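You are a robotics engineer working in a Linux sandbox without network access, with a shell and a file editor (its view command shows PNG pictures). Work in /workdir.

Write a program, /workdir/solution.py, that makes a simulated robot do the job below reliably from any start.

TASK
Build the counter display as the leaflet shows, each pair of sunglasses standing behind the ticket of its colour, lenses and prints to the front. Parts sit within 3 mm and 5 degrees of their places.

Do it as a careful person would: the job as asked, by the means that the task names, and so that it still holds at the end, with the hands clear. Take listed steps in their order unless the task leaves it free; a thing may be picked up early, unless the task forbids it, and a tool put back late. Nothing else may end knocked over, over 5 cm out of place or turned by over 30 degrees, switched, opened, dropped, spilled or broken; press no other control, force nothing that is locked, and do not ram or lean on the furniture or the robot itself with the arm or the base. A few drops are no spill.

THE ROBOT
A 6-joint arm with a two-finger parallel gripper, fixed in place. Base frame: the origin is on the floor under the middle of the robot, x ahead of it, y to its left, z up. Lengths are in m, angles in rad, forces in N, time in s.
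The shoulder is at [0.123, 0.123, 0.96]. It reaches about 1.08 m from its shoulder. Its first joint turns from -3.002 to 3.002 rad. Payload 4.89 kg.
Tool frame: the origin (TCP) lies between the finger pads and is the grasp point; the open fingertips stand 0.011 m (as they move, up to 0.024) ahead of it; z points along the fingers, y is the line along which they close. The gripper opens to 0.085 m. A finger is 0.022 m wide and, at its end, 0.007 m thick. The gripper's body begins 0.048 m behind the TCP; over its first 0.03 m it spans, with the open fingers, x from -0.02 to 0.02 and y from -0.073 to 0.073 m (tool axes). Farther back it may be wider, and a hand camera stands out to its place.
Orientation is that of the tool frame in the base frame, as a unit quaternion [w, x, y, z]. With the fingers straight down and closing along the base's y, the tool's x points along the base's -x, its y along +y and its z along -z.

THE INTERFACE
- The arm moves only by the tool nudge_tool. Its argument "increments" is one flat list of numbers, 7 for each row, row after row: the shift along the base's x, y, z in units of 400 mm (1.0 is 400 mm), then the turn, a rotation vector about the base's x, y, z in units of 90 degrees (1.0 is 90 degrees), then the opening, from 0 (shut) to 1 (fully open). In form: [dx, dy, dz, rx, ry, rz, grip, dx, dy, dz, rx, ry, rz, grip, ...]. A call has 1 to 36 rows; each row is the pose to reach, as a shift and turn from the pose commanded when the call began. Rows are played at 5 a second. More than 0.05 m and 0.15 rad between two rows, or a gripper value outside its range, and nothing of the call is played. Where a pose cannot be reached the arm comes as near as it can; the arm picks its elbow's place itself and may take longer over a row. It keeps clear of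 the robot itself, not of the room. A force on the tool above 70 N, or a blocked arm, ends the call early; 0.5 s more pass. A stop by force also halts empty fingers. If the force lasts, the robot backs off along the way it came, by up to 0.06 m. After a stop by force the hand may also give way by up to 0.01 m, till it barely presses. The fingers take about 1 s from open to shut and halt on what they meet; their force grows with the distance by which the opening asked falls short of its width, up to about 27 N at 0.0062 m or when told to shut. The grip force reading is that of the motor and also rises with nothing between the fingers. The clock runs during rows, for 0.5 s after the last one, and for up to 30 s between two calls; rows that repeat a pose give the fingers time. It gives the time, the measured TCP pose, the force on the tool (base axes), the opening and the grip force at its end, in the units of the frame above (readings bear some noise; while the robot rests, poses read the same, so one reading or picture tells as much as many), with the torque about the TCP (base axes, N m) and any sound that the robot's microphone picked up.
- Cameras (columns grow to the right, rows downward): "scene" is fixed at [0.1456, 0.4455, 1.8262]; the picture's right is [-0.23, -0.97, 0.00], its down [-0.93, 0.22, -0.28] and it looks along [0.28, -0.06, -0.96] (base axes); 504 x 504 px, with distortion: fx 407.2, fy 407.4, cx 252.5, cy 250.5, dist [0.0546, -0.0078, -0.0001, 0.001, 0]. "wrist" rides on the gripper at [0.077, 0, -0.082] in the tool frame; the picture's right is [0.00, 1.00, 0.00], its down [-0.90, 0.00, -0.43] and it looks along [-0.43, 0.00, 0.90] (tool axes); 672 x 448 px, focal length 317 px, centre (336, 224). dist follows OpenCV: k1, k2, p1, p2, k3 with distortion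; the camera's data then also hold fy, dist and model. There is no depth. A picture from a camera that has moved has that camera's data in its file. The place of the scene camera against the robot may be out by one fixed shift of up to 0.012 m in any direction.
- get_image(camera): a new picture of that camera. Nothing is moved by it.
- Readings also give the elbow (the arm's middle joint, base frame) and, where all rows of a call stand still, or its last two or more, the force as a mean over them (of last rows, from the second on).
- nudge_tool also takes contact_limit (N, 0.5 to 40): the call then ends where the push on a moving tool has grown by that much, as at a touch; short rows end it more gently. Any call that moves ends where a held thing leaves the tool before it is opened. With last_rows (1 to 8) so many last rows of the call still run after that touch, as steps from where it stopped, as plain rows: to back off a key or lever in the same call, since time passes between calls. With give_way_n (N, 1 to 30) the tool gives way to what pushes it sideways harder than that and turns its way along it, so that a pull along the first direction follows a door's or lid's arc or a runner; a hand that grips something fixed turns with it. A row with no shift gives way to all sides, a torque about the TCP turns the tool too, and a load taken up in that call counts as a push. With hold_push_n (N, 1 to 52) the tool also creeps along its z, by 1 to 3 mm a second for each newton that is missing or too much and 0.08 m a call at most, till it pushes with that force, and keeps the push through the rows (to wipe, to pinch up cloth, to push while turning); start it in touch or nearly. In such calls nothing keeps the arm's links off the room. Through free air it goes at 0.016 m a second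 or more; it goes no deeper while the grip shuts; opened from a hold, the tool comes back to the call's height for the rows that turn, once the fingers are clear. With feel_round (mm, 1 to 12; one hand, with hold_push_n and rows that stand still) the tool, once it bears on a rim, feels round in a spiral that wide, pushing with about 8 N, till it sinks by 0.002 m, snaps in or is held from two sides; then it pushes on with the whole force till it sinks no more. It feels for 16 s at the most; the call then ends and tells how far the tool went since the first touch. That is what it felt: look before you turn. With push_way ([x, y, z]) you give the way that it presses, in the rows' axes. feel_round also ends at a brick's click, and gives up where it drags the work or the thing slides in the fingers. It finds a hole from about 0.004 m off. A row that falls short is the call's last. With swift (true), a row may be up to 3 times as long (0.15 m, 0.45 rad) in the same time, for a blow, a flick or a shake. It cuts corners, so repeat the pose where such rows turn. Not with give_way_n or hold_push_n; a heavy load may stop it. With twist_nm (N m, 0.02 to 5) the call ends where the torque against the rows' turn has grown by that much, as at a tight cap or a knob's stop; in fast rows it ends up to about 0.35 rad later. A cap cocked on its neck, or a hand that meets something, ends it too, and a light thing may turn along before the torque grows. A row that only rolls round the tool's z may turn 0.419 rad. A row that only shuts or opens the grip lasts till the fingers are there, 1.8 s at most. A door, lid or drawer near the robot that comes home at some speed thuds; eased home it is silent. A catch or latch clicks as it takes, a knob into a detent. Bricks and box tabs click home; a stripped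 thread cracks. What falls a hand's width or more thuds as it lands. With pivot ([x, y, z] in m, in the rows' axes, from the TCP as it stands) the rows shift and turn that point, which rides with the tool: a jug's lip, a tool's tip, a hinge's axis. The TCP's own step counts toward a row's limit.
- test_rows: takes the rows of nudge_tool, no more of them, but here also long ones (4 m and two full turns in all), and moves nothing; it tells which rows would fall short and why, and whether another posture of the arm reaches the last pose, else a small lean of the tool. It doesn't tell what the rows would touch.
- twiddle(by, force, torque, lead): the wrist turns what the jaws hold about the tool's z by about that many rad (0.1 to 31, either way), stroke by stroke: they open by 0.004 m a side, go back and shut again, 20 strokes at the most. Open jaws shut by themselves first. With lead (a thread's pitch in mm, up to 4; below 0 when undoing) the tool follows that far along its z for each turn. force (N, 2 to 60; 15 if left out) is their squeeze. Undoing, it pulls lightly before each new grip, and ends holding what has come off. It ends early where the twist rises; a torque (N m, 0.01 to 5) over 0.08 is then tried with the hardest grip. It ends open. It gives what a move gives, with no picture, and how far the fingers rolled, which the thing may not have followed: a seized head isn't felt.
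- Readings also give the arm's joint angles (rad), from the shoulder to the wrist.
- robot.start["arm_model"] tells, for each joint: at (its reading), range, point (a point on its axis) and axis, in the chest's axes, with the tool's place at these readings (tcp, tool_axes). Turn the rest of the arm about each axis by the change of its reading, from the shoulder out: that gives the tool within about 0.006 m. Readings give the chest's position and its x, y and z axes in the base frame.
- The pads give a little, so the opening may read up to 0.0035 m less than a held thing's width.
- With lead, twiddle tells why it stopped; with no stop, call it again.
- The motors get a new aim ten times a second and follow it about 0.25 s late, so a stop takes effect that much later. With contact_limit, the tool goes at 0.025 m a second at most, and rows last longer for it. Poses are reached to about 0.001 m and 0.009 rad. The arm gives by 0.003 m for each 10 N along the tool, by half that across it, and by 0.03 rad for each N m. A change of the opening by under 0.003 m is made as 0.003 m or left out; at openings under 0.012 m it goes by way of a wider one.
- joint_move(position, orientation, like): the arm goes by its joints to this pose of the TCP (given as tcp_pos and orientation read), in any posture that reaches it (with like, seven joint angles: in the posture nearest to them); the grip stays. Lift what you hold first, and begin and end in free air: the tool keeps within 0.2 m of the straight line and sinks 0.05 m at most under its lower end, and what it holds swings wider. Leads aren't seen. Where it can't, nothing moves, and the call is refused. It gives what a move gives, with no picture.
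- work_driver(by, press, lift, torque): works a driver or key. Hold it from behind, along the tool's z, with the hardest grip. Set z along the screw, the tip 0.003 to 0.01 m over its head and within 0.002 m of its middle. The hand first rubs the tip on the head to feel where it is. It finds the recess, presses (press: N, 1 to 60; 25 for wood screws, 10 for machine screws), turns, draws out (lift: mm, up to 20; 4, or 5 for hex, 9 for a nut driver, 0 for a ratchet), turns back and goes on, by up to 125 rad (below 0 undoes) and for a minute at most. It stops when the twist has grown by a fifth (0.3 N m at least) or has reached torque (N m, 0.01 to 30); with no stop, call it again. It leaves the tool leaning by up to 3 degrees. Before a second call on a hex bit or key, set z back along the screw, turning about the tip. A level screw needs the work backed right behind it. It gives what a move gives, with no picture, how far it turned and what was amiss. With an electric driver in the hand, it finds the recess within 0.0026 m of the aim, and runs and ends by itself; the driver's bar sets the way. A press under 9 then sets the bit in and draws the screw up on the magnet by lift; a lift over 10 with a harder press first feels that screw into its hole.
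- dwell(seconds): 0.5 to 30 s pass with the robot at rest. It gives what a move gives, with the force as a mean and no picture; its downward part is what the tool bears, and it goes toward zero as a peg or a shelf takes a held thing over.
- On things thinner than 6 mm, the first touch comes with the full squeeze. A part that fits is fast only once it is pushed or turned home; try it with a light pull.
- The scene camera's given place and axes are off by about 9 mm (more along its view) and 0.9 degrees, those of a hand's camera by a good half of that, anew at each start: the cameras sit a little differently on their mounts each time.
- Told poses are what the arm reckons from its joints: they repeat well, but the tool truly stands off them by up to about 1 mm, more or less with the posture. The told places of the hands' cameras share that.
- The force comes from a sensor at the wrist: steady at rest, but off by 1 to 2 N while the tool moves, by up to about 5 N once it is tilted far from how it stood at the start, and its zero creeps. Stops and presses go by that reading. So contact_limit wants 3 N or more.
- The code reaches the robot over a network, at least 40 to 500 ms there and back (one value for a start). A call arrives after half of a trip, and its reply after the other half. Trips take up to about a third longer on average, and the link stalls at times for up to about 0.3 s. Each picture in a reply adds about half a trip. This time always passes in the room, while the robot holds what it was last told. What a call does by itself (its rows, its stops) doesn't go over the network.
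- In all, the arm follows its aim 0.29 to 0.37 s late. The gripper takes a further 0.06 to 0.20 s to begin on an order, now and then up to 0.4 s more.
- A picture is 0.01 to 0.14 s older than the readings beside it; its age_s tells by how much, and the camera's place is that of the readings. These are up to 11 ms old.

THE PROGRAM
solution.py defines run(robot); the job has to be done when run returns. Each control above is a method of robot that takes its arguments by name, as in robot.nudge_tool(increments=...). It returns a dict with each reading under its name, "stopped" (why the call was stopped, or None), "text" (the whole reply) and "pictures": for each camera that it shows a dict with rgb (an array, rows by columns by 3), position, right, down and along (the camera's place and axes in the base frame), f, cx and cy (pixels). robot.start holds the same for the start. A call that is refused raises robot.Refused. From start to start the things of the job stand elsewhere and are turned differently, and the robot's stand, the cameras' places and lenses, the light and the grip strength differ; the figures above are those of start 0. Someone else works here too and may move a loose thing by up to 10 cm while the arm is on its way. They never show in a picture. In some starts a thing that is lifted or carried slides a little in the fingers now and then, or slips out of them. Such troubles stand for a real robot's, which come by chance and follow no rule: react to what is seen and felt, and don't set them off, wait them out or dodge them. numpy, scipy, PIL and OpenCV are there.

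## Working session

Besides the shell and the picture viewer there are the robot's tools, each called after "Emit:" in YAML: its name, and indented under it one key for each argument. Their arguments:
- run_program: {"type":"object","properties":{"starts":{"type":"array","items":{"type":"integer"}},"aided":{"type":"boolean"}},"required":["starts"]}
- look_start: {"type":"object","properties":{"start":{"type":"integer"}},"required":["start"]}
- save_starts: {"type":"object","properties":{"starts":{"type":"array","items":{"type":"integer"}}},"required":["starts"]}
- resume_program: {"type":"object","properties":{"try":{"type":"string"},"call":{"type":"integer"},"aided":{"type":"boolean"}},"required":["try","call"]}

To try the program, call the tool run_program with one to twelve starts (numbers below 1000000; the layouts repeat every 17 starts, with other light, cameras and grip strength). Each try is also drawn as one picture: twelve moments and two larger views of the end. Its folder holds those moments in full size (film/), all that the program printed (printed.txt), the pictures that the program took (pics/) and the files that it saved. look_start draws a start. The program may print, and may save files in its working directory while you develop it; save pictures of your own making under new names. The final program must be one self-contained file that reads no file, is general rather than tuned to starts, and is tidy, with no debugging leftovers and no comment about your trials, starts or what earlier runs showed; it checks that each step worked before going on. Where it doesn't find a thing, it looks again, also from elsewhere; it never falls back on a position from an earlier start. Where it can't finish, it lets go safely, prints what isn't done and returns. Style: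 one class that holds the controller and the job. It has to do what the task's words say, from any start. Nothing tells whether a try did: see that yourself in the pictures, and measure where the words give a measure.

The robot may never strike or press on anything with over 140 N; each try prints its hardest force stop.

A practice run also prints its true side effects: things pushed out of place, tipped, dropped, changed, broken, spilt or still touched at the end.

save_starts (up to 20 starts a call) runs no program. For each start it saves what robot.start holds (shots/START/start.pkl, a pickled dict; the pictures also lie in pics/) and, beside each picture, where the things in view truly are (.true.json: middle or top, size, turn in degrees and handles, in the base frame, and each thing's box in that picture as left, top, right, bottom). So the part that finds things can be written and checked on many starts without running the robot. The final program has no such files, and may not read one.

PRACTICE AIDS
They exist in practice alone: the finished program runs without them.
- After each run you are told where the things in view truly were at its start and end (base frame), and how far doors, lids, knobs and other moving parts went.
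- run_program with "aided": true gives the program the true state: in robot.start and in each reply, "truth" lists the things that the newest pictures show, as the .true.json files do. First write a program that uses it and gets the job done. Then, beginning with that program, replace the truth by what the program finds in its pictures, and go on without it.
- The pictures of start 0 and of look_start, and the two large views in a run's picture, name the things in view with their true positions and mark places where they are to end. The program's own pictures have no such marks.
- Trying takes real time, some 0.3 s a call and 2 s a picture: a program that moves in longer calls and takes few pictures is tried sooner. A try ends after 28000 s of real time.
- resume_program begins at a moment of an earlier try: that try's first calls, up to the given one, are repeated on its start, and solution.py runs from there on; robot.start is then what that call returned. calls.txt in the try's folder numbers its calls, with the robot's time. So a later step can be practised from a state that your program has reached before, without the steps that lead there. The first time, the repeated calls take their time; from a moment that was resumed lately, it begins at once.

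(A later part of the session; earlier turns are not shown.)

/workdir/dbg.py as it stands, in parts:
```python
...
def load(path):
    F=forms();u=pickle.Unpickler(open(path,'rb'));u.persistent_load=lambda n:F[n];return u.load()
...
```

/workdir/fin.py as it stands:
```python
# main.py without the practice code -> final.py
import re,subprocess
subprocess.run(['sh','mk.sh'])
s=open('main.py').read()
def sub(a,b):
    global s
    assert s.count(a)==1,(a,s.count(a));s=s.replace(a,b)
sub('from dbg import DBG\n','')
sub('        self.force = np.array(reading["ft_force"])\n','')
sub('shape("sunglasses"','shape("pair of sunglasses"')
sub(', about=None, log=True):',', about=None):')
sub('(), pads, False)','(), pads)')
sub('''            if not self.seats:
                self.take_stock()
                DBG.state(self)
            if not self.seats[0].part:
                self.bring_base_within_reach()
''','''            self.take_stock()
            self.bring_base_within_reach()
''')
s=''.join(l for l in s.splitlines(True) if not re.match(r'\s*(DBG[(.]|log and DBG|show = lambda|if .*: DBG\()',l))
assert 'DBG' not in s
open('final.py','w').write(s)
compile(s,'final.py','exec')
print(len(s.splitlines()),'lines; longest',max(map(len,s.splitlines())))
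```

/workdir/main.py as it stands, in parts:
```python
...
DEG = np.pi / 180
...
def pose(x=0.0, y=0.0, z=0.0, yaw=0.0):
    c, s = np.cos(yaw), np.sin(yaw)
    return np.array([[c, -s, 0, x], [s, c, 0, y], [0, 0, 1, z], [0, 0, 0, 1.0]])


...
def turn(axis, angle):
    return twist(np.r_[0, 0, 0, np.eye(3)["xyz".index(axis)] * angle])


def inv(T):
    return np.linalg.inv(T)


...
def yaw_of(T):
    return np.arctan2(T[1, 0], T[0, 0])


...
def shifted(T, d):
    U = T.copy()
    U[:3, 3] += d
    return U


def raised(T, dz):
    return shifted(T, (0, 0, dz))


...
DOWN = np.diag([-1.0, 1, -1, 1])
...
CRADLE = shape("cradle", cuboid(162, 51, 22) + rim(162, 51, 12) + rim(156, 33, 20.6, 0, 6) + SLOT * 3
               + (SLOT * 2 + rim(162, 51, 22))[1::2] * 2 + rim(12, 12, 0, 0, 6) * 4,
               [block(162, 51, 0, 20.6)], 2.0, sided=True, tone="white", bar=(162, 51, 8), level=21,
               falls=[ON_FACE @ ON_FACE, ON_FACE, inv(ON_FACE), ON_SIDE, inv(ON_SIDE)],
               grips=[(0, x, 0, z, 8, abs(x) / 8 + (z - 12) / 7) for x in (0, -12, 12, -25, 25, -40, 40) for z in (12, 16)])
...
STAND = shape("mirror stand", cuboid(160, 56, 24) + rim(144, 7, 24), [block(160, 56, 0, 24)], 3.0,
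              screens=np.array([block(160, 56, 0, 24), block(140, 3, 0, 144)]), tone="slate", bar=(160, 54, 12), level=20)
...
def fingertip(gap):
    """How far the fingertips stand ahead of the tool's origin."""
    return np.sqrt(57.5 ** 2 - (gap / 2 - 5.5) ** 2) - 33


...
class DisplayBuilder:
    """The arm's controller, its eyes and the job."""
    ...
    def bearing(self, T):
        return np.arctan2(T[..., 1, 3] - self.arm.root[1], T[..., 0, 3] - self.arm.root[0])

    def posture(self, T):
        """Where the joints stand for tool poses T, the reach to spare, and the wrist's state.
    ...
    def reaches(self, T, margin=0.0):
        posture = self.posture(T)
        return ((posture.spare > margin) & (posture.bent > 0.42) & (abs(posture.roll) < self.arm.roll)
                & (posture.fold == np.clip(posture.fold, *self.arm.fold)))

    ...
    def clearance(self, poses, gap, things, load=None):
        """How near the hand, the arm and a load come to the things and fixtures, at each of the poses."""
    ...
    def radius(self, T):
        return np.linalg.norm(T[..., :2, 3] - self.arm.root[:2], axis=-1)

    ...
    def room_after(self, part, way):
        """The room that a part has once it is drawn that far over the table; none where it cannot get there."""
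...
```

```bash
cd /workdir && rm -f resume.txt && python3 fin.py && python3 lint.py; cp final.py solution.py; grep -n "DBG\|dbg\|open(\|log=" solution.py; wc -l solution.py; python3 -c "import solution"; cat s2.sh
```

```text
2121 lines; longest 132
never called run
never called __init__
fields never read {'eps', 'maxiter'} set()
2121 solution.py
python3 sm.py "$@" | grep -v -E "mirror ins -?[0-5] \| #[0-9]+ NOTE square -?[012]... False$|^   ins  \| #[0-9]+ draw [^|]*$" | sed -E 's/NOTE recover \(([0-9.]+ [0-9.]+) [^|]*/rec \1 /g' | cut -c1-260
```

Emit:
run_program:
  starts: [176,177,178,179,180,181,182,183,184,185]

```text
start 176: the program ran to its end; ended at 1311 s after 540 calls; force stops 0; side effects: none; picture: runs/080_start176/film.png
truly, at the start (base frame, m): display base middle [0.561, 0.522, 0.751], turned -45.0 degrees; short post middle [0.647, 0.299, 0.763], turned -81.0 degrees; display cradle middle [0.217, 0.601, 0.751], turned 127.0 degrees; blue ticket middle [0.462, 0.322, 0.757], turned -50.0 degrees; blue sunglasses middle [0.779, 0.276, 0.764], turned -53.0 degrees; short post middle [0.683, 0.12, 0.763], turned -121.0 degrees; display cradle middle [0.282, 0.663, 0.751], turned -44.0 degrees; yellow ticket middle [0.424, 0.368, 0.757], turned -50.0 degrees; yellow sunglasses middle [0.828, 0.355, 0.764], turned -51.0 degrees; tall post middle [0.835, 0.144, 0.794], turned -40.0 degrees; display cradle middle [0.36, 0.717, 0.751], turned -51.0 degrees; pink ticket middle [0.386, 0.414, 0.757], turned -50.0 degrees; pink sunglasses middle [0.608, 0.189, 0.764], turned 98.0 degrees; tall post middle [0.867, 0.182, 0.794], turned -40.0 degrees; display cradle middle [0.556, 0.862, 0.751], turned -162.0 degrees;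 green ticket middle [0.501, 0.276, 0.757], turned -50.0 degrees
truly, at the end (base frame, m): display base middle [0.561, 0.522, 0.751], turned -45.0 degrees; display cradle middle [0.578, 0.418, 0.793], turned -45.0 degrees; blue ticket middle [0.444, 0.524, 0.809], turned -45.0 degrees; blue sunglasses middle [0.462, 0.543, 0.822], turned -47.0 degrees; display cradle middle [0.458, 0.538, 0.793], turned -45.0 degrees; yellow ticket middle [0.564, 0.405, 0.809], turned -45.0 degrees; yellow sunglasses middle [0.582, 0.423, 0.822], turned -45.0 degrees; tall post middle [0.513, 0.593, 0.794], turned -45.0 degrees; display cradle middle [0.509, 0.589, 0.843], turned -45.0 degrees; pink ticket middle [0.494, 0.575, 0.859], turned -45.0 degrees; pink sunglasses middle [0.513, 0.592, 0.872], turned -45.0 degrees; tall post middle [0.633, 0.473, 0.794], turned 45.0 degrees; display cradle middle [0.632, 0.925, 0.751], turned -163.0 degrees; green ticket middle [0.501, 0.276, 0.757], turned -50.0 degrees; green sunglasses middle [0.727, 0.232, 0.764], turned -43.0 degrees; grooved upright middle [0.56, 0.627, 0.829], turned 135.0 degrees
Not done: step 6, cradle: the cradle lies where it cannot be grasped.
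Not done: step 7, green ticket: it was not reached.
Not done: step 8, green pair of sunglasses: it was not reached.

start 177: the program ran to its end; ended at 1332 s after 607 calls; force stops 0; side effects: none; picture: runs/080_start177/film.png
truly, at the start (base frame, m): display base middle [0.565, 0.52, 0.751], turned -44.0 degrees; short post middle [0.708, 0.115, 0.763], turned -164.0 degrees; display cradle middle [0.203, 0.6, 0.751], turned -41.0 degrees; blue ticket middle [0.444, 0.348, 0.757], turned -39.0 degrees; blue sunglasses middle [0.765, 0.285, 0.764], turned 142.0 degrees; short post middle [0.655, 0.119, 0.763], turned -134.0 degrees; display cradle middle [0.258, 0.663, 0.751], turned -45.0 degrees; yellow ticket middle [0.397, 0.386, 0.757], turned -39.0 degrees; yellow sunglasses middle [0.872, 0.357, 0.764], turned -71.0 degrees; tall post middle [0.862, 0.13, 0.794], turned -50.0 degrees; display cradle middle [0.343, 0.716, 0.751], turned -52.0 degrees; pink ticket middle [0.35, 0.423, 0.757], turned -39.0 degrees; pink sunglasses middle [0.582, 0.2, 0.764], turned -33.0 degrees; tall post middle [0.9, 0.163, 0.794], turned -50.0 degrees; display cradle middle [0.437, 0.878, 0.751], turned -118.0 degrees; green ticket middle [0.491, 0.311, 0.757], turned -39.0 degrees
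truly, at the end (base frame, m): display base middle [0.565, 0.52, 0.751], turned -44.0 degrees; display cradle middle [0.584, 0.417, 0.793], turned -44.0 degrees; blue ticket middle [0.448, 0.52, 0.809], turned -44.0 degrees; blue sunglasses middle [0.466, 0.539, 0.822], turned -45.0 degrees; display cradle middle [0.51, 0.586, 0.843], turned -44.0 degrees; yellow ticket middle [0.57, 0.403, 0.809], turned -44.0 degrees; yellow sunglasses middle [0.587, 0.42, 0.822], turned -44.0 degrees; tall post middle [0.515, 0.59, 0.794], turned -43.0 degrees; display cradle middle [0.461, 0.534, 0.793], turned -44.0 degrees; pink ticket middle [0.497, 0.572, 0.859], turned -44.0 degrees; pink sunglasses middle [0.515, 0.591, 0.872], turned -46.0 degrees; tall post middle [0.638, 0.473, 0.794], turned 46.0 degrees; display cradle middle [0.634, 0.469, 0.843], turned -43.0 degrees; green ticket middle [0.621, 0.454, 0.859], turned -44.0 degrees; green sunglasses middle [0.638, 0.473, 0.872], turned -44.0 degrees; grooved upright middle [0.562, 0.625, 0.829], turned -43.0 degrees

start 178: the program ran to its end; ended at 1248 s after 575 calls; force stops 0; side effects: none; picture: runs/080_start178/film.png
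truly, at the start (base frame, m): display base middle [0.503, 0.61, 0.751], turned -39.0 degrees; short post middle [0.642, 0.199, 0.763], turned -84.0 degrees; display cradle middle [0.158, 0.661, 0.751], turned -49.0 degrees; blue ticket middle [0.373, 0.398, 0.757], turned -47.0 degrees; blue sunglasses middle [0.707, 0.374, 0.764], turned -48.0 degrees; short post middle [0.508, 0.401, 0.763], turned -69.0 degrees; display cradle middle [0.211, 0.731, 0.751], turned -49.0 degrees; yellow ticket middle [0.332, 0.442, 0.757], turned -47.0 degrees; yellow sunglasses middle [0.823, 0.453, 0.764], turned -40.0 degrees; tall post middle [0.843, 0.233, 0.794], turned -40.0 degrees; display cradle middle [0.281, 0.806, 0.751], turned -44.0 degrees; pink ticket middle [0.291, 0.486, 0.757], turned -47.0 degrees; pink sunglasses middle [0.559, 0.267, 0.764], turned 160.0 degrees; tall post middle [0.876, 0.271, 0.794], turned -40.0 degrees; display cradle middle [0.392, 0.893, 0.751], turned 74.0 degrees; green ticket middle [0.413, 0.353, 0.757], turned -47.0 degrees
truly, at the end (base frame, m): display base middle [0.503, 0.61, 0.751], turned -39.0 degrees; display cradle middle [0.399, 0.616, 0.793], turned -40.0 degrees; blue ticket middle [0.386, 0.601, 0.809], turned -40.0 degrees; blue sunglasses middle [0.402, 0.621, 0.822], turned -41.0 degrees; display cradle middle [0.576, 0.564, 0.843], turned -39.0 degrees; yellow ticket middle [0.518, 0.493, 0.809], turned -39.0 degrees; yellow sunglasses middle [0.534, 0.515, 0.822], turned -41.0 degrees; tall post middle [0.447, 0.676, 0.794], turned -39.0 degrees; display cradle middle [0.53, 0.509, 0.793], turned -39.0 degrees; pink ticket middle [0.432, 0.656, 0.859], turned -39.0 degrees; pink sunglasses middle [0.449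, 0.675, 0.872], turned -40.0 degrees; tall post middle [0.579, 0.569, 0.794], turned 51.0 degrees; display cradle middle [0.444, 0.672, 0.843], turned -39.0 degrees; green ticket middle [0.564, 0.549, 0.859], turned -39.0 degrees; green sunglasses middle [0.578, 0.569, 0.872], turned -39.0 degrees; grooved upright middle [0.492, 0.715, 0.829], turned -39.0 degrees

start 179: the program ran to its end; ended at 1595 s after 710 calls; force stops 0; side effects: none; picture: runs/080_start179/film.png
truly, at the start (base frame, m): display base middle [0.552, 0.587, 0.751], turned -48.0 degrees; short post middle [0.942, 0.313, 0.763], turned -117.0 degrees; display cradle middle [0.202, 0.607, 0.751], turned 132.0 degrees; blue ticket middle [0.392, 0.375, 0.757], turned -45.0 degrees; blue sunglasses middle [0.688, 0.342, 0.764], turned -58.0 degrees; short post middle [0.994, 0.278, 0.763], turned -79.0 degrees; display cradle middle [0.233, 0.697, 0.751], turned -40.0 degrees; yellow ticket middle [0.349, 0.417, 0.757], turned -45.0 degrees; yellow sunglasses middle [0.806, 0.418, 0.764], turned -73.0 degrees; tall post middle [0.781, 0.18, 0.794], turned -45.0 degrees; display cradle middle [0.306, 0.742, 0.751], turned -48.0 degrees; pink ticket middle [0.307, 0.459, 0.757], turned -45.0 degrees; pink sunglasses middle [0.589, 0.217, 0.764], turned 159.0 degrees; tall post middle [0.817, 0.216, 0.794], turned -45.0 degrees; display cradle middle [0.384, 0.823, 0.751], turned 100.0 degrees; green ticket middle [0.435, 0.333, 0.757], turned -45.0 degrees
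truly, at the end (base frame, m): display base middle [0.552, 0.587, 0.751], turned -48.0 degrees; display cradle middle [0.617, 0.53, 0.843], turned -48.0 degrees; blue ticket middle [0.434, 0.596, 0.809], turned -48.0 degrees; blue sunglasses middle [0.454, 0.614, 0.822], turned -49.0 degrees; display cradle middle [0.563, 0.482, 0.793], turned -48.0 degrees; yellow ticket middle [0.548, 0.469, 0.809], turned -48.0 degrees; yellow sunglasses middle [0.568, 0.488, 0.822], turned -50.0 degrees; tall post middle [0.508, 0.661, 0.794], turned -49.0 degrees; display cradle middle [0.504, 0.657, 0.843], turned -48.0 degrees; pink ticket middle [0.489, 0.644, 0.859], turned -49.0 degrees; pink sunglasses middle [0.508, 0.661, 0.872], turned -51.0 degrees; tall post middle [0.621, 0.534, 0.794], turned 42.0 degrees; display cradle middle [0.449, 0.609, 0.793], turned -48.0 degrees; green ticket middle [0.602, 0.517, 0.859], turned -48.0 degrees; green sunglasses middle [0.62, 0.534, 0.872], turned -48.0 degrees; grooved upright middle [0.558, 0.692, 0.829], turned 132.0 degrees

start 180: the program ran to its end; ended at 1139 s after 552 calls; force stops 0; side effects: none; picture: runs/080_start180/film.png
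truly, at the start (base frame, m): display base middle [0.543, 0.598, 0.751], turned -39.0 degrees; short post middle [0.818, 0.159, 0.763], turned -46.0 degrees; display cradle middle [0.109, 0.665, 0.751], turned -51.0 degrees; blue ticket middle [0.327, 0.468, 0.757], turned -46.0 degrees; blue sunglasses middle [0.72, 0.357, 0.764], turned -36.0 degrees; short post middle [0.88, 0.328, 0.763], turned 59.0 degrees; display cradle middle [0.201, 0.724, 0.751], turned -50.0 degrees; yellow ticket middle [0.285, 0.511, 0.757], turned -46.0 degrees; yellow sunglasses middle [0.808, 0.476, 0.764], turned -68.0 degrees; tall post middle [0.716, 0.184, 0.794], turned -43.0 degrees; display cradle middle [0.319, 0.786, 0.751], turned -64.0 degrees; pink ticket middle [0.243, 0.554, 0.757], turned -46.0 degrees; pink sunglasses middle [0.539, 0.254, 0.764], turned 124.0 degrees; tall post middle [0.751, 0.22, 0.794], turned -43.0 degrees; display cradle middle [0.385, 0.886, 0.751], turned 134.0 degrees; green ticket middle [0.369, 0.425, 0.757], turned -46.0 degrees
truly, at the end (base frame, m): display base middle [0.543, 0.598, 0.751], turned -39.0 degrees; display cradle middle [0.569, 0.497, 0.793], turned -39.0 degrees; blue ticket middle [0.425, 0.589, 0.809], turned -39.0 degrees; blue sunglasses middle [0.442, 0.609, 0.822], turned -39.0 degrees; display cradle middle [0.438, 0.604, 0.793], turned -39.0 degrees; yellow ticket middle [0.557, 0.482, 0.809], turned -39.0 degrees; yellow sunglasses middle [0.573, 0.501, 0.822], turned -40.0 degrees; tall post middle [0.487, 0.664, 0.794], turned -39.0 degrees; display cradle middle [0.615, 0.552, 0.843], turned -39.0 degrees; pink ticket middle [0.47, 0.645, 0.859], turned -39.0 degrees; pink sunglasses middle [0.487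, 0.665, 0.872], turned -40.0 degrees; tall post middle [0.618, 0.556, 0.794], turned -129.0 degrees; display cradle middle [0.483, 0.66, 0.843], turned -39.0 degrees; green ticket middle [0.603, 0.537, 0.859], turned -39.0 degrees; green sunglasses middle [0.619, 0.556, 0.872], turned -39.0 degrees; grooved upright middle [0.531, 0.703, 0.829], turned 141.0 degrees

start 181: the program ran to its end; ended at 1905 s after 774 calls; force stops 0; side effects: none; picture: runs/080_start181/film.png
truly, at the start (base frame, m): display base middle [0.532, 0.659, 0.751], turned 140.0 degrees; short post middle [0.84, 0.194, 0.763], turned -2.0 degrees; display cradle middle [0.223, 0.644, 0.751], turned -58.0 degrees; blue ticket middle [0.39, 0.454, 0.757], turned -47.0 degrees; blue sunglasses middle [0.738, 0.392, 0.764], turned -48.0 degrees; short post middle [0.883, 0.528, 0.763], turned 107.0 degrees; display cradle middle [0.238, 0.761, 0.751], turned -45.0 degrees; yellow ticket middle [0.349, 0.498, 0.757], turned -47.0 degrees; yellow sunglasses middle [0.766, 0.469, 0.764], turned 120.0 degrees; tall post middle [0.765, 0.237, 0.794], turned -43.0 degrees; display cradle middle [0.299, 0.823, 0.751], turned -45.0 degrees; pink ticket middle [0.308, 0.542, 0.757], turned -47.0 degrees; pink sunglasses middle [0.58, 0.32, 0.764], turned 127.0 degrees; tall post middle [0.8, 0.273, 0.794], turned -43.0 degrees; display cradle middle [0.389, 0.918, 0.751], turned 117.0 degrees; green ticket middle [0.431, 0.411, 0.757], turned -47.0 degrees
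truly, at the end (base frame, m): display base middle [0.532, 0.659, 0.751], turned 140.0 degrees; display cradle middle [0.507, 0.761, 0.793], turned 140.0 degrees; blue ticket middle [0.649, 0.667, 0.809], turned 140.0 degrees; blue sunglasses middle [0.634, 0.647, 0.822], turned 137.0 degrees; display cradle middle [0.59, 0.596, 0.843], turned 140.0 degrees; yellow ticket middle [0.52, 0.776, 0.809], turned 140.0 degrees; yellow sunglasses middle [0.503, 0.757, 0.822], turned 140.0 degrees; display cradle middle [0.46, 0.707, 0.843], turned 139.0 degrees; pink ticket middle [0.602, 0.612, 0.859], turned 140.0 degrees; pink sunglasses middle [0.586, 0.592, 0.872], turned 139.0 degrees; display cradle middle [0.637, 0.651, 0.793], turned 140.0 degrees; green ticket middle [0.473, 0.722, 0.859], turned 139.0 degrees; green sunglasses middle [0.455, 0.702, 0.872], turned 139.0 degrees; grooved upright middle [0.541, 0.554, 0.829], turned 140.0 degrees; grooved upright middle [0.427, 0.651, 0.829], turned -40.0 degrees; acrylic mirror middle [0.484, 0.603, 0.831], turned -40.0 degrees

start 182: the program ran to its end; ended at 1332 s after 569 calls; force stops 0; side effects: none; picture: runs/080_start182/film.png
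truly, at the start (base frame, m): display base middle [0.437, 0.607, 0.751], turned -47.0 degrees; short post middle [0.763, 0.182, 0.763], turned -108.0 degrees; display cradle middle [0.051, 0.692, 0.751], turned -52.0 degrees; blue ticket middle [0.278, 0.445, 0.757], turned -43.0 degrees; blue sunglasses middle [0.596, 0.369, 0.764], turned -22.0 degrees; short post middle [0.444, 0.393, 0.763], turned -118.0 degrees; display cradle middle [0.129, 0.742, 0.751], turned -49.0 degrees; yellow ticket middle [0.234, 0.486, 0.757], turned -43.0 degrees; yellow sunglasses middle [0.703, 0.435, 0.764], turned -23.0 degrees; tall post middle [0.665, 0.219, 0.794], turned -46.0 degrees; display cradle middle [0.193, 0.787, 0.751], turned -45.0 degrees; pink ticket middle [0.19, 0.527, 0.757], turned -43.0 degrees; pink sunglasses middle [0.399, 0.307, 0.764], turned 93.0 degrees; tall post middle [0.7, 0.254, 0.794], turned -46.0 degrees; display cradle middle [0.275, 0.844, 0.751], turned 115.0 degrees; green ticket middle [0.322, 0.405, 0.757], turned -43.0 degrees
truly, at the end (base frame, m): display base middle [0.437, 0.607, 0.751], turned -47.0 degrees; display cradle middle [0.386, 0.676, 0.843], turned -47.0 degrees; blue ticket middle [0.319, 0.614, 0.809], turned -47.0 degrees; blue sunglasses middle [0.339, 0.631, 0.822], turned -47.0 degrees; display cradle middle [0.334, 0.628, 0.793], turned -47.0 degrees; yellow ticket middle [0.435, 0.491, 0.809], turned -48.0 degrees; yellow sunglasses middle [0.454, 0.508, 0.822], turned -49.0 degrees; tall post middle [0.39, 0.68, 0.794], turned -47.0 degrees; display cradle middle [0.502, 0.552, 0.843], turned -47.0 degrees; pink ticket middle [0.371, 0.663, 0.859], turned -47.0 degrees; pink sunglasses middle [0.391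, 0.68, 0.872], turned -48.0 degrees; tall post middle [0.506, 0.556, 0.794], turned 43.0 degrees; display cradle middle [0.45, 0.504, 0.793], turned -48.0 degrees; green ticket middle [0.488, 0.539, 0.859], turned -47.0 degrees; green sunglasses middle [0.507, 0.556, 0.872], turned -47.0 degrees; grooved upright middle [0.44, 0.713, 0.829], turned 133.0 degrees

start 183: the program ran to its end; ended at 1169 s after 562 calls; force stops 0; side effects: none; picture: runs/080_start183/film.png
truly, at the start (base frame, m): display base middle [0.477, 0.572, 0.751], turned -48.0 degrees; short post middle [0.739, 0.069, 0.763], turned 55.0 degrees; display cradle middle [0.083, 0.643, 0.751], turned 117.0 degrees; blue ticket middle [0.298, 0.389, 0.757], turned -42.0 degrees; blue sunglasses middle [0.62, 0.315, 0.764], turned -43.0 degrees; short post middle [0.563, 0.157, 0.763], turned -75.0 degrees; display cradle middle [0.167, 0.691, 0.751], turned -45.0 degrees; yellow ticket middle [0.254, 0.429, 0.757], turned -42.0 degrees; yellow sunglasses middle [0.671, 0.398, 0.764], turned -85.0 degrees; tall post middle [0.742, 0.209, 0.794], turned -37.0 degrees; display cradle middle [0.232, 0.772, 0.751], turned -28.0 degrees; pink ticket middle [0.209, 0.469, 0.757], turned -42.0 degrees; pink sunglasses middle [0.511, 0.242, 0.764], turned -13.0 degrees; tall post middle [0.772, 0.248, 0.794], turned -37.0 degrees; display cradle middle [0.395, 0.893, 0.751], turned 12.0 degrees; green ticket middle [0.342, 0.349, 0.757], turned -42.0 degrees
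truly, at the end (base frame, m): display base middle [0.477, 0.572, 0.751], turned -48.0 degrees; display cradle middle [0.374, 0.594, 0.793], turned -48.0 degrees; blue ticket middle [0.359, 0.581, 0.809], turned -48.0 degrees; blue sunglasses middle [0.379, 0.598, 0.822], turned -48.0 degrees; display cradle middle [0.489, 0.468, 0.793], turned -47.0 degrees; yellow ticket middle [0.475, 0.454, 0.809], turned -47.0 degrees; yellow sunglasses middle [0.493, 0.472, 0.822], turned -48.0 degrees; tall post middle [0.432, 0.646, 0.794], turned -48.0 degrees; display cradle middle [0.542, 0.516, 0.843], turned -48.0 degrees; pink ticket middle [0.413, 0.629, 0.859], turned -47.0 degrees; pink sunglasses middle [0.432, 0.645, 0.872], turned -48.0 degrees; tall post middle [0.546, 0.52, 0.794], turned 42.0 degrees; display cradle middle [0.428, 0.642, 0.843], turned -47.0 degrees; green ticket middle [0.528, 0.504, 0.859], turned -48.0 degrees; green sunglasses middle [0.545, 0.52, 0.872], turned -48.0 degrees; grooved upright middle [0.481, 0.677, 0.829], turned 132.0 degrees

start 184: the program ran to its end; ended at 1428 s after 604 calls; force stops 0; side effects: none; picture: runs/080_start184/film.png
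truly, at the start (base frame, m): display base middle [0.531, 0.53, 0.751], turned -46.0 degrees; short post middle [0.527, 0.288, 0.763], turned -130.0 degrees; display cradle middle [0.173, 0.561, 0.751], turned -37.0 degrees; blue ticket middle [0.371, 0.369, 0.757], turned -38.0 degrees; blue sunglasses middle [0.696, 0.298, 0.764], turned -26.0 degrees; short post middle [0.868, 0.197, 0.763], turned -109.0 degrees; display cradle middle [0.237, 0.634, 0.751], turned -47.0 degrees; yellow ticket middle [0.324, 0.406, 0.757], turned -38.0 degrees; yellow sunglasses middle [0.822, 0.433, 0.764], turned -73.0 degrees; tall post middle [0.754, 0.165, 0.794], turned -44.0 degrees; display cradle middle [0.297, 0.731, 0.751], turned -53.0 degrees; pink ticket middle [0.277, 0.444, 0.757], turned -38.0 degrees; pink sunglasses middle [0.569, 0.142, 0.764], turned -63.0 degrees; tall post middle [0.789, 0.201, 0.794], turned -44.0 degrees; display cradle middle [0.313, 0.832, 0.751], turned 138.0 degrees; green ticket middle [0.418, 0.332, 0.757], turned -38.0 degrees
truly, at the end (base frame, m): display base middle [0.531, 0.53, 0.751], turned -46.0 degrees; display cradle middle [0.428, 0.548, 0.793], turned -46.0 degrees; blue ticket middle [0.413, 0.534, 0.809], turned -46.0 degrees; blue sunglasses middle [0.432, 0.552, 0.822], turned -47.0 degrees; display cradle middle [0.546, 0.426, 0.793], turned -46.0 degrees; yellow ticket middle [0.532, 0.413, 0.809], turned -46.0 degrees; yellow sunglasses middle [0.551, 0.431, 0.822], turned -47.0 degrees; tall post middle [0.483, 0.602, 0.794], turned -46.0 degrees; display cradle middle [0.597, 0.476, 0.843], turned -46.0 degrees; pink ticket middle [0.464, 0.584, 0.859], turned -46.0 degrees; pink sunglasses middle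 [0.483, 0.602, 0.872], turned -46.0 degrees; tall post middle [0.602, 0.48, 0.794], turned 44.0 degrees; display cradle middle [0.478, 0.598, 0.843], turned -46.0 degrees; green ticket middle [0.583, 0.462, 0.858], turned -46.0 degrees; green sunglasses middle [0.601, 0.478, 0.872], turned -46.0 degrees; grooved upright middle [0.532, 0.635, 0.829], turned 134.0 degrees

start 185: the program ran to its end; ended at 1122 s after 556 calls; force stops 0; side effects: none; picture: runs/080_start185/film.png
truly, at the start (base frame, m): display base middle [0.45, 0.611, 0.751], turned -46.0 degrees; short post middle [0.822, 0.22, 0.763], turned -115.0 degrees; display cradle middle [0.081, 0.673, 0.751], turned -43.0 degrees; blue ticket middle [0.3, 0.418, 0.757], turned -48.0 degrees; blue sunglasses middle [0.577, 0.363, 0.764], turned -41.0 degrees; short post middle [0.483, 0.387, 0.763], turned -14.0 degrees; display cradle middle [0.128, 0.738, 0.751], turned -44.0 degrees; yellow ticket middle [0.26, 0.463, 0.757], turned -48.0 degrees; yellow sunglasses middle [0.676, 0.391, 0.764], turned -53.0 degrees; tall post middle [0.686, 0.229, 0.794], turned -47.0 degrees; display cradle middle [0.203, 0.784, 0.751], turned -52.0 degrees; pink ticket middle [0.22, 0.508, 0.757], turned -48.0 degrees; pink sunglasses middle [0.528, 0.238, 0.764], turned -37.0 degrees; tall post middle [0.723, 0.263, 0.794], turned -47.0 degrees; display cradle middle [0.321, 0.974, 0.751], turned -133.0 degrees; green ticket middle [0.34, 0.374, 0.757], turned -48.0 degrees
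truly, at the end (base frame, m): display base middle [0.45, 0.611, 0.751], turned -46.0 degrees; display cradle middle [0.346, 0.63, 0.793], turned -46.0 degrees; blue ticket middle [0.332, 0.616, 0.809], turned -46.0 degrees; blue sunglasses middle [0.351, 0.634, 0.822], turned -46.0 degrees; display cradle middle [0.464, 0.508, 0.793], turned -46.0 degrees; yellow ticket middle [0.45, 0.494, 0.809], turned -46.0 degrees; yellow sunglasses middle [0.469, 0.513, 0.822], turned -48.0 degrees; tall post middle [0.402, 0.684, 0.794], turned -46.0 degrees; display cradle middle [0.398, 0.68, 0.843], turned -46.0 degrees; pink ticket middle [0.384, 0.667, 0.859], turned -46.0 degrees; pink sunglasses middle [0.403, 0.684, 0.872], turned -47.0 degrees; tall post middle [0.521, 0.562, 0.794], turned 44.0 degrees; display cradle middle [0.517, 0.557, 0.843], turned -46.0 degrees; green ticket middle [0.503, 0.544, 0.859], turned -46.0 degrees; green sunglasses middle [0.521, 0.562, 0.872], turned -46.0 degrees; grooved upright middle [0.451, 0.717, 0.829], turned 134.0 degrees
```

```bash
cd /workdir && ls runs/080_start177 runs/080_start177/film; cat runs/080_start176/printed.txt; python3 -c "
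from PIL import Image
import glob
print(Image.open('runs/080_start177/film.png').size)
for f in sorted(glob.glob('runs/080_start177/film/*')): print(f,Image.open(f).size)
"; ls runs/080_start177/pics | tail -5; ls runs/080_start176/pics | wc -l
```

```text
runs/080_start177:
calls.txt
film
film.png
pics
printed.txt
solution.py

runs/080_start177/film:
00_0s.png
01_39s.png
02_76s.png
03_156s.png
04_224s.png
05_322s.png
06_453s.png
07_639s.png
08_832s.png
09_1024s.png
10_1198s.png
11_1332s.png
Not done: step 6, cradle: the cradle lies where it cannot be grasped.
Not done: step 7, green ticket: it was not reached.
Not done: step 8, green pair of sunglasses: it was not reached.
(1280, 1000)
runs/080_start177/film/00_0s.png (640, 400)
runs/080_start177/film/01_39s.png (640, 400)
runs/080_start177/film/02_76s.png (640, 400)
runs/080_start177/film/03_156s.png (640, 400)
runs/080_start177/film/04_224s.png (640, 400)
runs/080_start177/film/05_322s.png (640, 400)
runs/080_start177/film/06_453s.png (640, 400)
runs/080_start177/film/07_639s.png (640, 400)
runs/080_start177/film/08_832s.png (640, 400)
runs/080_start177/film/09_1024s.png (640, 400)
runs/080_start177/film/10_1198s.png (640, 400)
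runs/080_start177/film/11_1332s.png (640, 400)
659_wrist.png
661_wrist.json
661_wrist.png
664_wrist.json
664_wrist.png
376
```

```bash
cd /workdir && cat > ends.py <<'E'
import sys,glob,cv2,numpy as np
ims=[]
for d in sorted(glob.glob('runs/%s_*'%sys.argv[1])):
    p=sorted(glob.glob(d+'/pics/*_wrist.png'))
    im=cv2.imread(p[-1])[::-1,::-1]
    im=np.ascontiguousarray(np.clip(im*min(2,215/np.percentile(im,97)),0,255).astype(np.uint8))
    im=cv2.resize(im,None,fx=0.75,fy=0.75,interpolation=cv2.INTER_AREA)
    cv2.putText(im,d[-3:],(3,16),0,.6,(0,255,255),2);ims.append(im)
while len(ims)%4: ims.append(0*ims[0])
cv2.imwrite('v/ends.png',np.vstack([np.hstack(ims[i:i+4]) for i in range(0,len(ims),4)]))
E
python3 ends.py 080
```

```text
(no output)
```

View /workdir/v/ends.png

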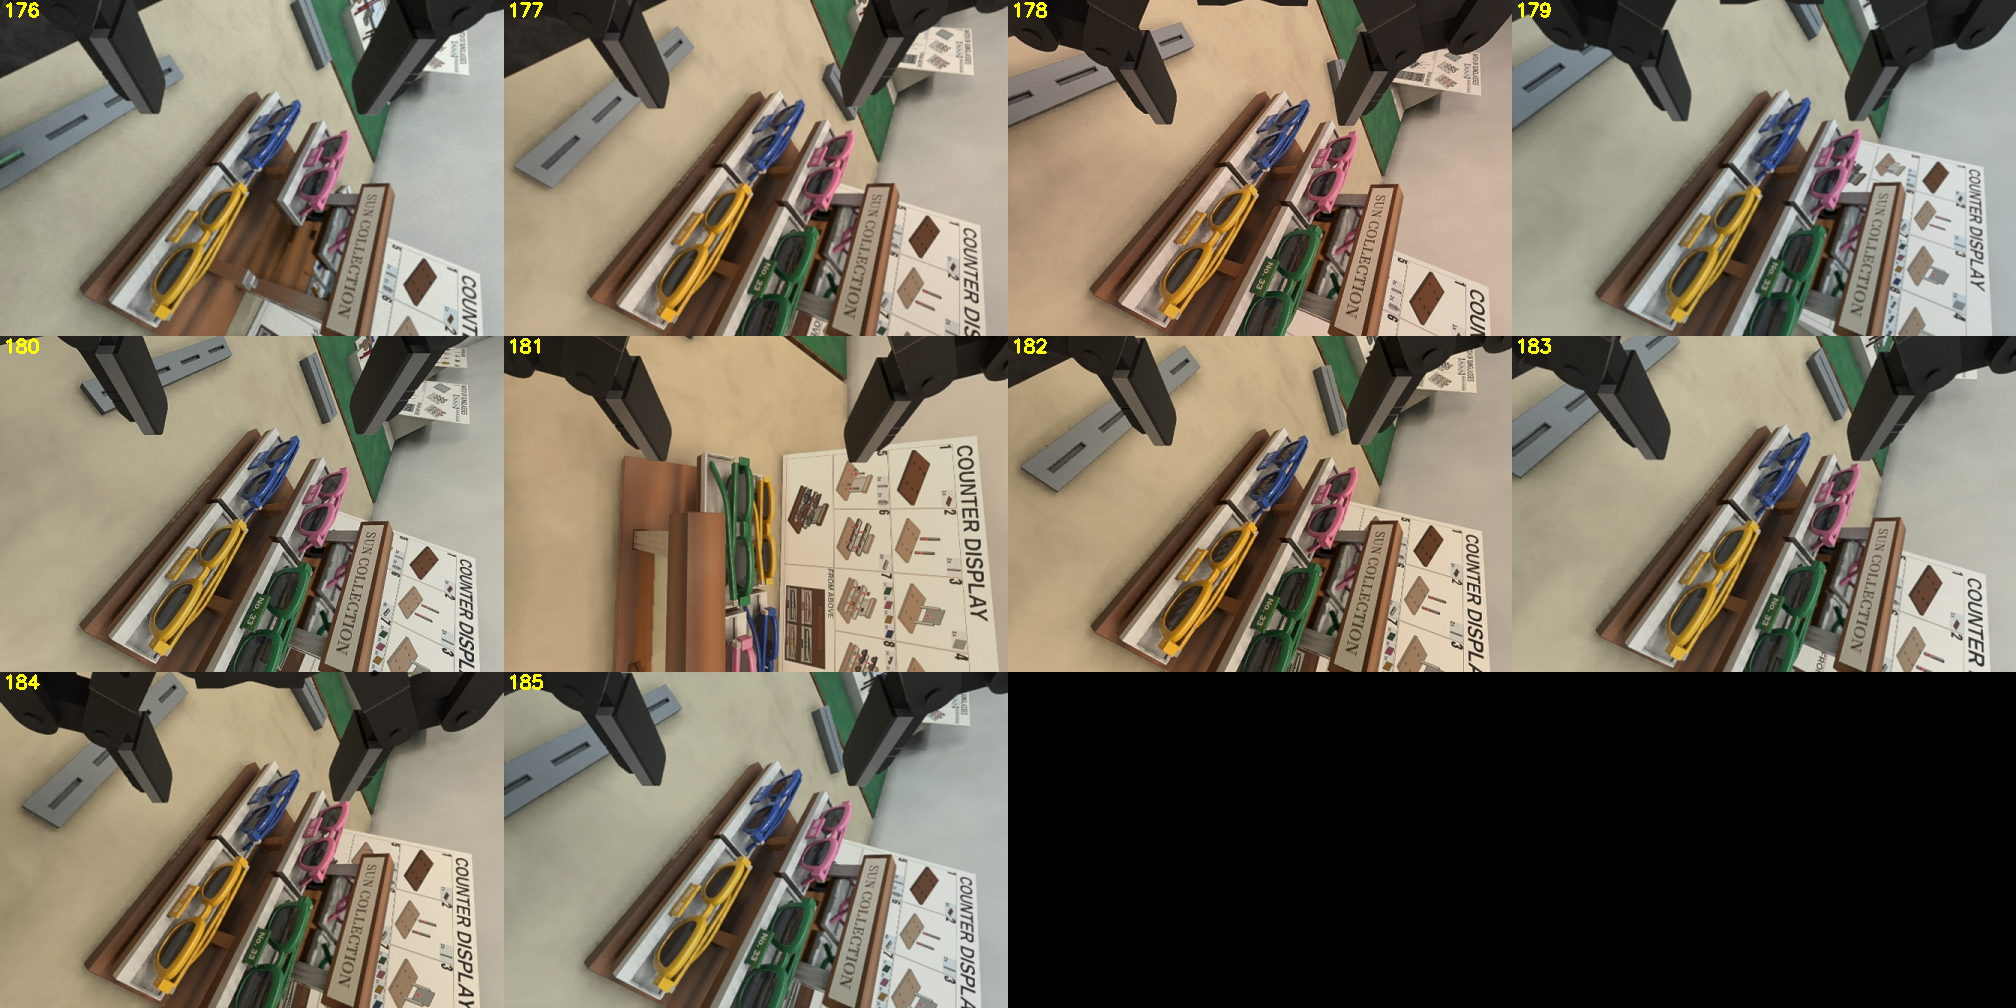

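```bash
cd /workdir && cp final.py safe_080.py && cp part1.py p1_v21.py && cp part2.py p2_v21.py && cp part3.py p3_v21.py && cp wrapper_cur.py solution.py && ls resume.txt; cat sm.py | head -60
```

```text
# sm.py run... : only the unusual
import sys,re,glob,numpy as np,rec
from main import pose,apply,inv,DEG
def nums(s): return [float(x) for x in re.findall(r'-?\d+\.?\d*',s)]
SEAT={'ticket':[(x,y-25.5,z+27) for x in(-85,85) for y,z in((-56,42),(16,92))],'cradle':[(x,y-6,z+11) for x in(-85,85) for y,z in((-56,42),(16,92))],'sunglasses':[(x,y,z+39.7) for x in(-85,85) for y,z in((-56,42),(16,92))],
 'upright':[(-75,74,89),(75,74,89)],'acrylic mirror':[(0,74,91)],'tall post':[(-85,16,54),(85,16,54)],'short post':[(-85,-56,29),(85,-56,29)]}
def score(d):
    L=rec.read(d);seen={};B=None
    for a,k,r in L[-14:]:
        tr=r.get('truth') or [];tr=tr['things'] if isinstance(tr,dict) else tr
        for t in tr:
            if 'display base' in t['name']: B=pose(t['centre'][0]*1000,t['centre'][1]*1000,740,t['yaw']*DEG);by=t['yaw']
        for t in tr:
            kind=[k for k in SEAT if k in t['name']]
            if kind and B is not None:
                p=apply(inv(B),np.array(t['centre'])*1000);e=p-np.array(SEAT[kind[0]]);i=np.argmin(np.linalg.norm(e,axis=1))
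                sym={'upright':180,'acrylic mirror':180,'tall post':90,'short post':90}.get(kind[0],360)
                seen[(t['name'],i if kind[0] not in('ticket','sunglasses') else 0)]=(e[i],(t['yaw']-by+sym/2)%sym-sym/2,t.get('tilt',0))
    bad=['%s %s yaw%.0f tilt%s'%(k[0],np.round(e,0),y,t) for k,(e,y,t) in seen.items() if np.linalg.norm(e)>2.6 or abs(y)>3 or t>2]
    if seen: print('  truth n=%d bad=%d'%(len(seen),len(bad)),'; '.join(bad[:3]))
if __name__=='__main__':
  for d in [d for a in sys.argv[1:] for d in sorted(glob.glob('runs/'+a+'*'))]:
    print('==',d[5:],open(d+'/printed.txt').read().strip()[:160].replace('\n',' | '));cur='';ins=[];out=[];prev=None
    def flush():
        global ins,out
        global prev
        key=(cur.split()[1:],[re.sub(r'[-#\d.]+','',o)[:14] for o in out][-1:])
        if (len(ins)>1 or out) and not (key==prev and not ins): print(' ',cur,'ins',' '.join(ins[:9]),'|',' | '.join(out)[:300])
        prev=key
        ins=[];out=[]
    last=''
    for l in open(d+'/dbg.txt'):
        l=l.strip();w=l.split()
        if len(w)<2: continue
        if '=====' in l: flush();cur=w[0]+' '+' '.join(x for x in w[2:4] if x!='None' and x[0]!='[')
        elif w[1]=='insert': ins.append('%.0f'%nums(re.split(r'[)\]]',l)[1])[0])
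        elif w[1]=='sank':
            if not 4.5<float(w[2])<8: out.append(l)
        elif 'SLID' in l: v=nums(l.split('(')[-1]);(abs(v[4])>3 or abs(v[5])>3 or abs(v[2])>1.2) and out.append('%s slid%s x%.1f z%.1f r%.0f g%.2f'%(w[0],'J' if ' J ' in l else '',v[2],v[4],v[5],v[1]))
        elif w[1]=='placed': last=l
        elif 'NOTE askew' in l or 'NOTE cradle' in l: out.append(last)
        elif w[1] in('SETBACK','moved?','draw','NOTE') and 'costs' not in l and 'inward' not in l: out.append(l[:110 if 'recover' in l else 70])
        elif w[1]=='travel' and nums(l.split(None,4)[4])[0]<-2: out.append(l)
    flush();score(d)ls: cannot access 'resume.txt': No such file or directory
```

Emit:
run_program:
  starts: [176]
  aided: true

```text
start 176: the program ran to its end; ended at 1451 s after 613 calls; force stops 0; side effects: none; picture: runs/081_start176/film.png
truly, at the start (base frame, m): display base middle [0.561, 0.522, 0.751], turned -45.0 degrees; short post middle [0.647, 0.299, 0.763], turned -81.0 degrees; display cradle middle [0.217, 0.601, 0.751], turned 127.0 degrees; blue ticket middle [0.462, 0.322, 0.757], turned -50.0 degrees; blue sunglasses middle [0.779, 0.276, 0.764], turned -53.0 degrees; short post middle [0.683, 0.12, 0.763], turned -121.0 degrees; display cradle middle [0.282, 0.663, 0.751], turned -44.0 degrees; yellow ticket middle [0.424, 0.368, 0.757], turned -50.0 degrees; yellow sunglasses middle [0.828, 0.355, 0.764], turned -51.0 degrees; tall post middle [0.835, 0.144, 0.794], turned -40.0 degrees; display cradle middle [0.36, 0.717, 0.751], turned -51.0 degrees; pink ticket middle [0.386, 0.414, 0.757], turned -50.0 degrees; pink sunglasses middle [0.608, 0.189, 0.764], turned 98.0 degrees; tall post middle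 [0.867, 0.182, 0.794], turned -40.0 degrees; display cradle middle [0.556, 0.862, 0.751], turned -162.0 degrees; green ticket middle [0.501, 0.276, 0.757], turned -50.0 degrees
truly, at the end (base frame, m): display base middle [0.561, 0.522, 0.751], turned -45.0 degrees; display cradle middle [0.508, 0.589, 0.843], turned -45.0 degrees; blue ticket middle [0.444, 0.524, 0.809], turned -45.0 degrees; blue sunglasses middle [0.461, 0.543, 0.822], turned -47.0 degrees; display cradle middle [0.578, 0.418, 0.793], turned -45.0 degrees; yellow ticket middle [0.564, 0.403, 0.809], turned -45.0 degrees; yellow sunglasses middle [0.583, 0.423, 0.822], turned -46.0 degrees; tall post middle [0.512, 0.593, 0.794], turned -45.0 degrees; display cradle middle [0.457, 0.538, 0.793], turned -45.0 degrees; pink ticket middle [0.495, 0.575, 0.859], turned -45.0 degrees; pink sunglasses middle [0.513, 0.594, 0.872], turned -46.0 degrees; tall post middle [0.633, 0.473, 0.794], turned 45.0 degrees; display cradle middle [0.629, 0.469, 0.843], turned -45.0 degrees; green ticket middle [0.615, 0.454, 0.859], turned -45.0 degrees; green sunglasses middle [0.632, 0.472, 0.872], turned -45.0 degrees; grooved upright middle [0.56, 0.627, 0.829], turned 135.0 degrees
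```

```bash
cd /workdir && sh s2.sh 081 | head -30; grep -n "costs" runs/081_start176/dbg.txt | cut -c1-200; ls runs/081_start176/*.pkl | tr '\n' ' '; python3 - <<'E'
import dbg,glob
from main import *
s=dbg.load(sorted(glob.glob('runs/081_start176/state??.pkl'))[0]);print(s['arm'])
E
```

```text
== 081_start176 
  #64 upright ins 17 1 | 
  #305 cradle ins  | #309 SETBACK the cradle is no longer where it was
  #309 cradle ins 0 | #311 moved? cradle None 0.04 759 0.63 66.4
  #415 ticket pink ins 7 7 | 
  #511 sunglasses yellow ins 2 | #536 placed sunglasses 1221 (0.78 0.50 [-0.78 2.25 -0.24] [-0.91 -0.26 -1.53]) (0.76 0.51 [-0.80 2.27 -0.30] [-0.90 -0.41 -1.55]) | #536 SETBACK the sunglasses does not sit right
  truth n=15 bad=0 
223:#257 NOTE costs [[7.63 7.47 7.05 15.8] [7.87 7.71 7.29 15.8] [14.7 12.4 12.4 100.0] [12.7 14.4 13.1 16.8]]
246:#282 NOTE costs [[7.87 7.71 15.8] [14.7 12.4 100.0] [12.4 14.4 16.8]]
267:#305 NOTE costs [[12.4 150.0] [12.4 16.8]]
274:#309 NOTE costs [[12.4 150.0] [12.4 16.8]]
runs/081_start176/fits.pkl runs/081_start176/log.pkl runs/081_start176/state.pkl runs/081_start176/state129.pkl runs/081_start176/state158.pkl runs/081_start176/state181.pkl runs/081_start176/state206.pkl runs/081_start176/state232.pkl runs/081_start176/state257.pkl runs/081_start176/state282.pkl runs/081_start176/state305.pkl runs/081_start176/state309.pkl runs/081_start176/state333.pkl runs/081_start176/state359.pkl runs/081_start176/state386.pkl runs/081_start176/state39.pkl runs/081_start176/state415.pkl runs/081_start176/state450.pkl runs/081_start176/state479.pkl runs/081_start176/state485.pkl runs/081_start176/state511.pkl runs/081_start176/state536.pkl runs/081_start176/state559.pkl runs/081_start176/state584.pkl runs/081_start176/state607.pkl runs/081_start176/state64.pkl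 runs/081_start176/state99.pkl Record(root=array([ 5.99e+01, -1.00e-01,  9.60e+02]), offset=np.float64(134.10826999999998), upper=np.float64(424.964808598265), fore=np.float64(391.93709921217464), wrist=np.float64(100.0759266599116), hand=np.float64(242.068), roll=2.93433, fold=array([-2.62271633,  3.09395367]), rest=[1.06849, 0.15743, 0.0, 1.76435, 1.92248, 1.56975, 1.06779])
```

```bash
cd /workdir && cat > c176.py <<'E'
import dbg,glob,main
from main import *
np.set_printoptions(suppress=True,precision=1,linewidth=200)
c=DisplayBuilder.__new__(DisplayBuilder);vars(c).update(dbg.load('runs/081_start176/state333.pkl'))
seated=[s.part for s in c.seats]
part=[t for t in c.things if t.form is CRADLE and t not in seated][0];seat=[s for s in c.seats if not s.part][0]
print(part.T[:3,3],np.degrees(yaw_of(part.T)),c.bench.low,c.bench.high)
part.T=pose(632,925,c.table,-163*DEG)
print((inv(c.bench.T)@part.T)[:3,3],c.radius(part.T))
for t in c.things:
    if t.form in (STAND,): print(t.form.name,t.T[:3,3])
end = min((part.T @ pose(x, 6, 22) for x in (-63, 63)), key=c.radius);print(c.radius(end))
for distance, swing in itertools.product((100, 50), range(-48, 49, 12)):
    wall = pose(*end[:3, 3], c.bearing(end) + (90 + swing) * DEG) @ pose(0, 8)
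    out=[]
    for tilt,flip in itertools.product((50,58,66,72),(1,-1)):
        depth=4.5;opening=6
        hook = pose(0, -depth * max(np.tan(tilt * DEG), 0) - 4, -depth, flip * 90 * DEG)
        T = wall @ hook @ turn("y", flip * tilt * DEG) @ DOWN @ pose(11 * flip, 0, -fingertip(opening))
        way = np.array([raised(T, 35), raised(T, 15)] + [shifted(T, wall[:3, 1] * d) for d in np.linspace(0, distance + 4, 8)])
        p=c.posture(way)
        if flip==1 or 1: out.append('%d:%.0f/%.2f/%d/%.0f'%(tilt*flip,p.spare.min(),p.bent.min(),c.reaches(way,-99).all(),c.clearance(way,opening,[t for t in c.things if t is not part]).min()))
    print(distance,swing,round(c.room_after(part, wall[:3, 1] * distance),0) if np.isfinite(c.room_after(part, wall[:3, 1] * distance)) else 'inf',*out)
E
python3 c176.py; ls runs/080_start176/pics | sed -n '200,260p' | grep png | tr '\n' ' '
```

```text
[555.3 862.8 740.1] -161.79655412044497 [-508.2 -252.3] [491.7 325.2]
[-227.4  339.6    0. ] 1087.7078743853976
mirror stand [172.5 797.4 740.3]
1037.058353223076
100 -48 86.0 50:-22/0.78/1/-17 -50:-22/0.78/1/-17 58:-24/0.72/1/-11 -58:-24/0.72/1/-11 66:-35/0.65/1/-24 -66:-35/0.65/1/-24 72:-50/0.61/1/-43 -72:-50/0.61/1/-43
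100 -36 67.0 50:2/0.88/1/-34 -50:2/0.88/1/-34 58:2/0.84/1/-39 -58:2/0.84/1/-39 66:-7/0.80/1/-33 -66:-7/0.80/1/-33 72:-19/0.78/1/-48 -72:-19/0.78/1/-48
100 -24 46.0 50:21/0.95/1/-38 -50:21/0.95/1/-38 58:23/0.94/0/-48 -58:23/0.94/1/-48 66:17/0.93/0/-51 -66:17/0.93/1/-51 72:6/0.92/0/-54 -72:6/0.92/1/-54
100 -12 26.0 50:34/1.00/0/-40 -50:34/1.00/1/-40 58:38/1.00/0/-55 -58:38/1.00/1/-55 66:33/0.99/0/-54 -66:33/0.99/1/-54 72:24/0.99/0/-55 -72:24/0.99/1/-55
100 0 5.0 50:40/0.99/0/-40 -50:40/0.99/1/-40 58:44/0.99/0/-54 -58:44/0.99/1/-54 66:40/0.98/0/-50 -66:40/0.98/1/-50 72:31/0.98/0/-53 -72:31/0.98/1/-53
100 12 inf 50:38/0.94/1/-56 -50:38/0.94/1/-56 58:42/0.92/1/-56 -58:42/0.92/1/-56 66:37/0.90/0/-52 -66:37/0.90/1/-52 72:26/0.89/0/-56 -72:26/0.89/1/-56
100 24 inf 50:28/0.85/1/-49 -50:28/0.85/1/-49 58:31/0.81/1/-56 -58:31/0.81/1/-56 66:25/0.76/1/-57 -66:25/0.76/1/-57 72:13/0.74/1/-58 -72:13/0.74/1/-58
100 36 inf 50:13/0.76/1/-58 -50:13/0.76/1/-58 58:14/0.68/1/-59 -58:14/0.68/1/-59 66:7/0.61/1/-48 -66:7/0.61/1/-48 72:-7/0.56/1/-54 -72:-7/0.56/1/-54
100 48 inf 50:-9/0.69/1/-58 -50:-9/0.69/1/-58 58:-7/0.58/1/-55 -58:-7/0.58/1/-62 66:-13/0.48/1/-62 -66:-13/0.48/1/-69 72:-27/0.40/0/-69 -72:-27/0.40/0/-69
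50 -48 63.0 50:-22/0.80/1/-17 -50:-22/0.80/1/-17 58:-24/0.74/1/-11 -58:-24/0.74/1/-11 66:-35/0.68/1/-24 -66:-35/0.68/1/-24 72:-50/0.64/1/-43 -72:-50/0.64/1/-43
50 -36 53.0 50:2/0.89/1/-34 -50:2/0.89/1/-34 58:2/0.85/1/-39 -58:2/0.85/1/-39 66:-7/0.82/1/-33 -66:-7/0.82/1/-33 72:-19/0.80/1/-48 -72:-19/0.80/1/-48
50 -24 43.0 50:21/0.96/1/-38 -50:21/0.96/1/-38 58:23/0.95/0/-48 -58:23/0.95/1/-48 66:17/0.94/0/-36 -66:17/0.94/1/-36 72:6/0.93/0/-55 -72:6/0.93/1/-55
50 -12 33.0 50:34/1.00/0/-40 -50:34/1.00/1/-40 58:38/1.00/0/-55 -58:38/1.00/1/-55 66:33/0.99/0/-53 -66:33/0.99/1/-53 72:24/0.99/0/-54 -72:24/0.99/1/-54
50 0 22.0 50:40/0.99/0/-40 -50:40/0.99/1/-40 58:44/0.99/0/-54 -58:44/0.99/1/-54 66:40/0.99/0/-43 -66:40/0.99/1/-43 72:31/0.99/0/-53 -72:31/0.99/1/-53
50 12 13.0 50:38/0.94/1/-56 -50:38/0.94/1/-56 58:42/0.93/1/-56 -58:42/0.93/1/-56 66:37/0.91/0/-45 -66:37/0.91/1/-45 72:26/0.90/0/-56 -72:26/0.90/1/-56
50 24 inf 50:28/0.87/1/-49 -50:28/0.87/1/-49 58:31/0.83/1/-55 -58:31/0.83/1/-55 66:25/0.79/1/-52 -66:25/0.79/1/-52 72:13/0.76/1/-58 -72:13/0.76/1/-58
50 36 inf 50:13/0.78/1/-58 -50:13/0.78/1/-58 58:14/0.71/1/-51 -58:14/0.71/1/-51 66:7/0.64/1/-50 -66:7/0.64/1/-50 72:-7/0.60/1/-52 -72:-7/0.60/1/-52
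50 48 inf 50:-9/0.70/1/-58 -50:-9/0.70/1/-58 58:-7/0.60/1/-55 -58:-7/0.60/1/-63 66:-13/0.50/1/-62 -66:-13/0.50/1/-71 72:-27/0.43/1/-69 -72:-27/0.43/1/-69
325_wrist.png 333_wrist.png 335_wrist.png 337_wrist.png 339_wrist.png 343_wrist.png 346_wrist.png 348_wrist.png 350_wrist.png 356_wrist.png 358_wrist.png 360_wrist.png 363_wrist.png 365_wrist.png 367_wrist.png 369_wrist.png 371_wrist.png 373_wrist.png 375_wrist.png 377_wrist.png 379_wrist.png 381_wrist.png 384_wrist.png 386_wrist.png 388_wrist.png 392_wrist.png 394_wrist.png 397_wrist.png 399_wrist.png 406_wrist.png 409_wrist.png 
```

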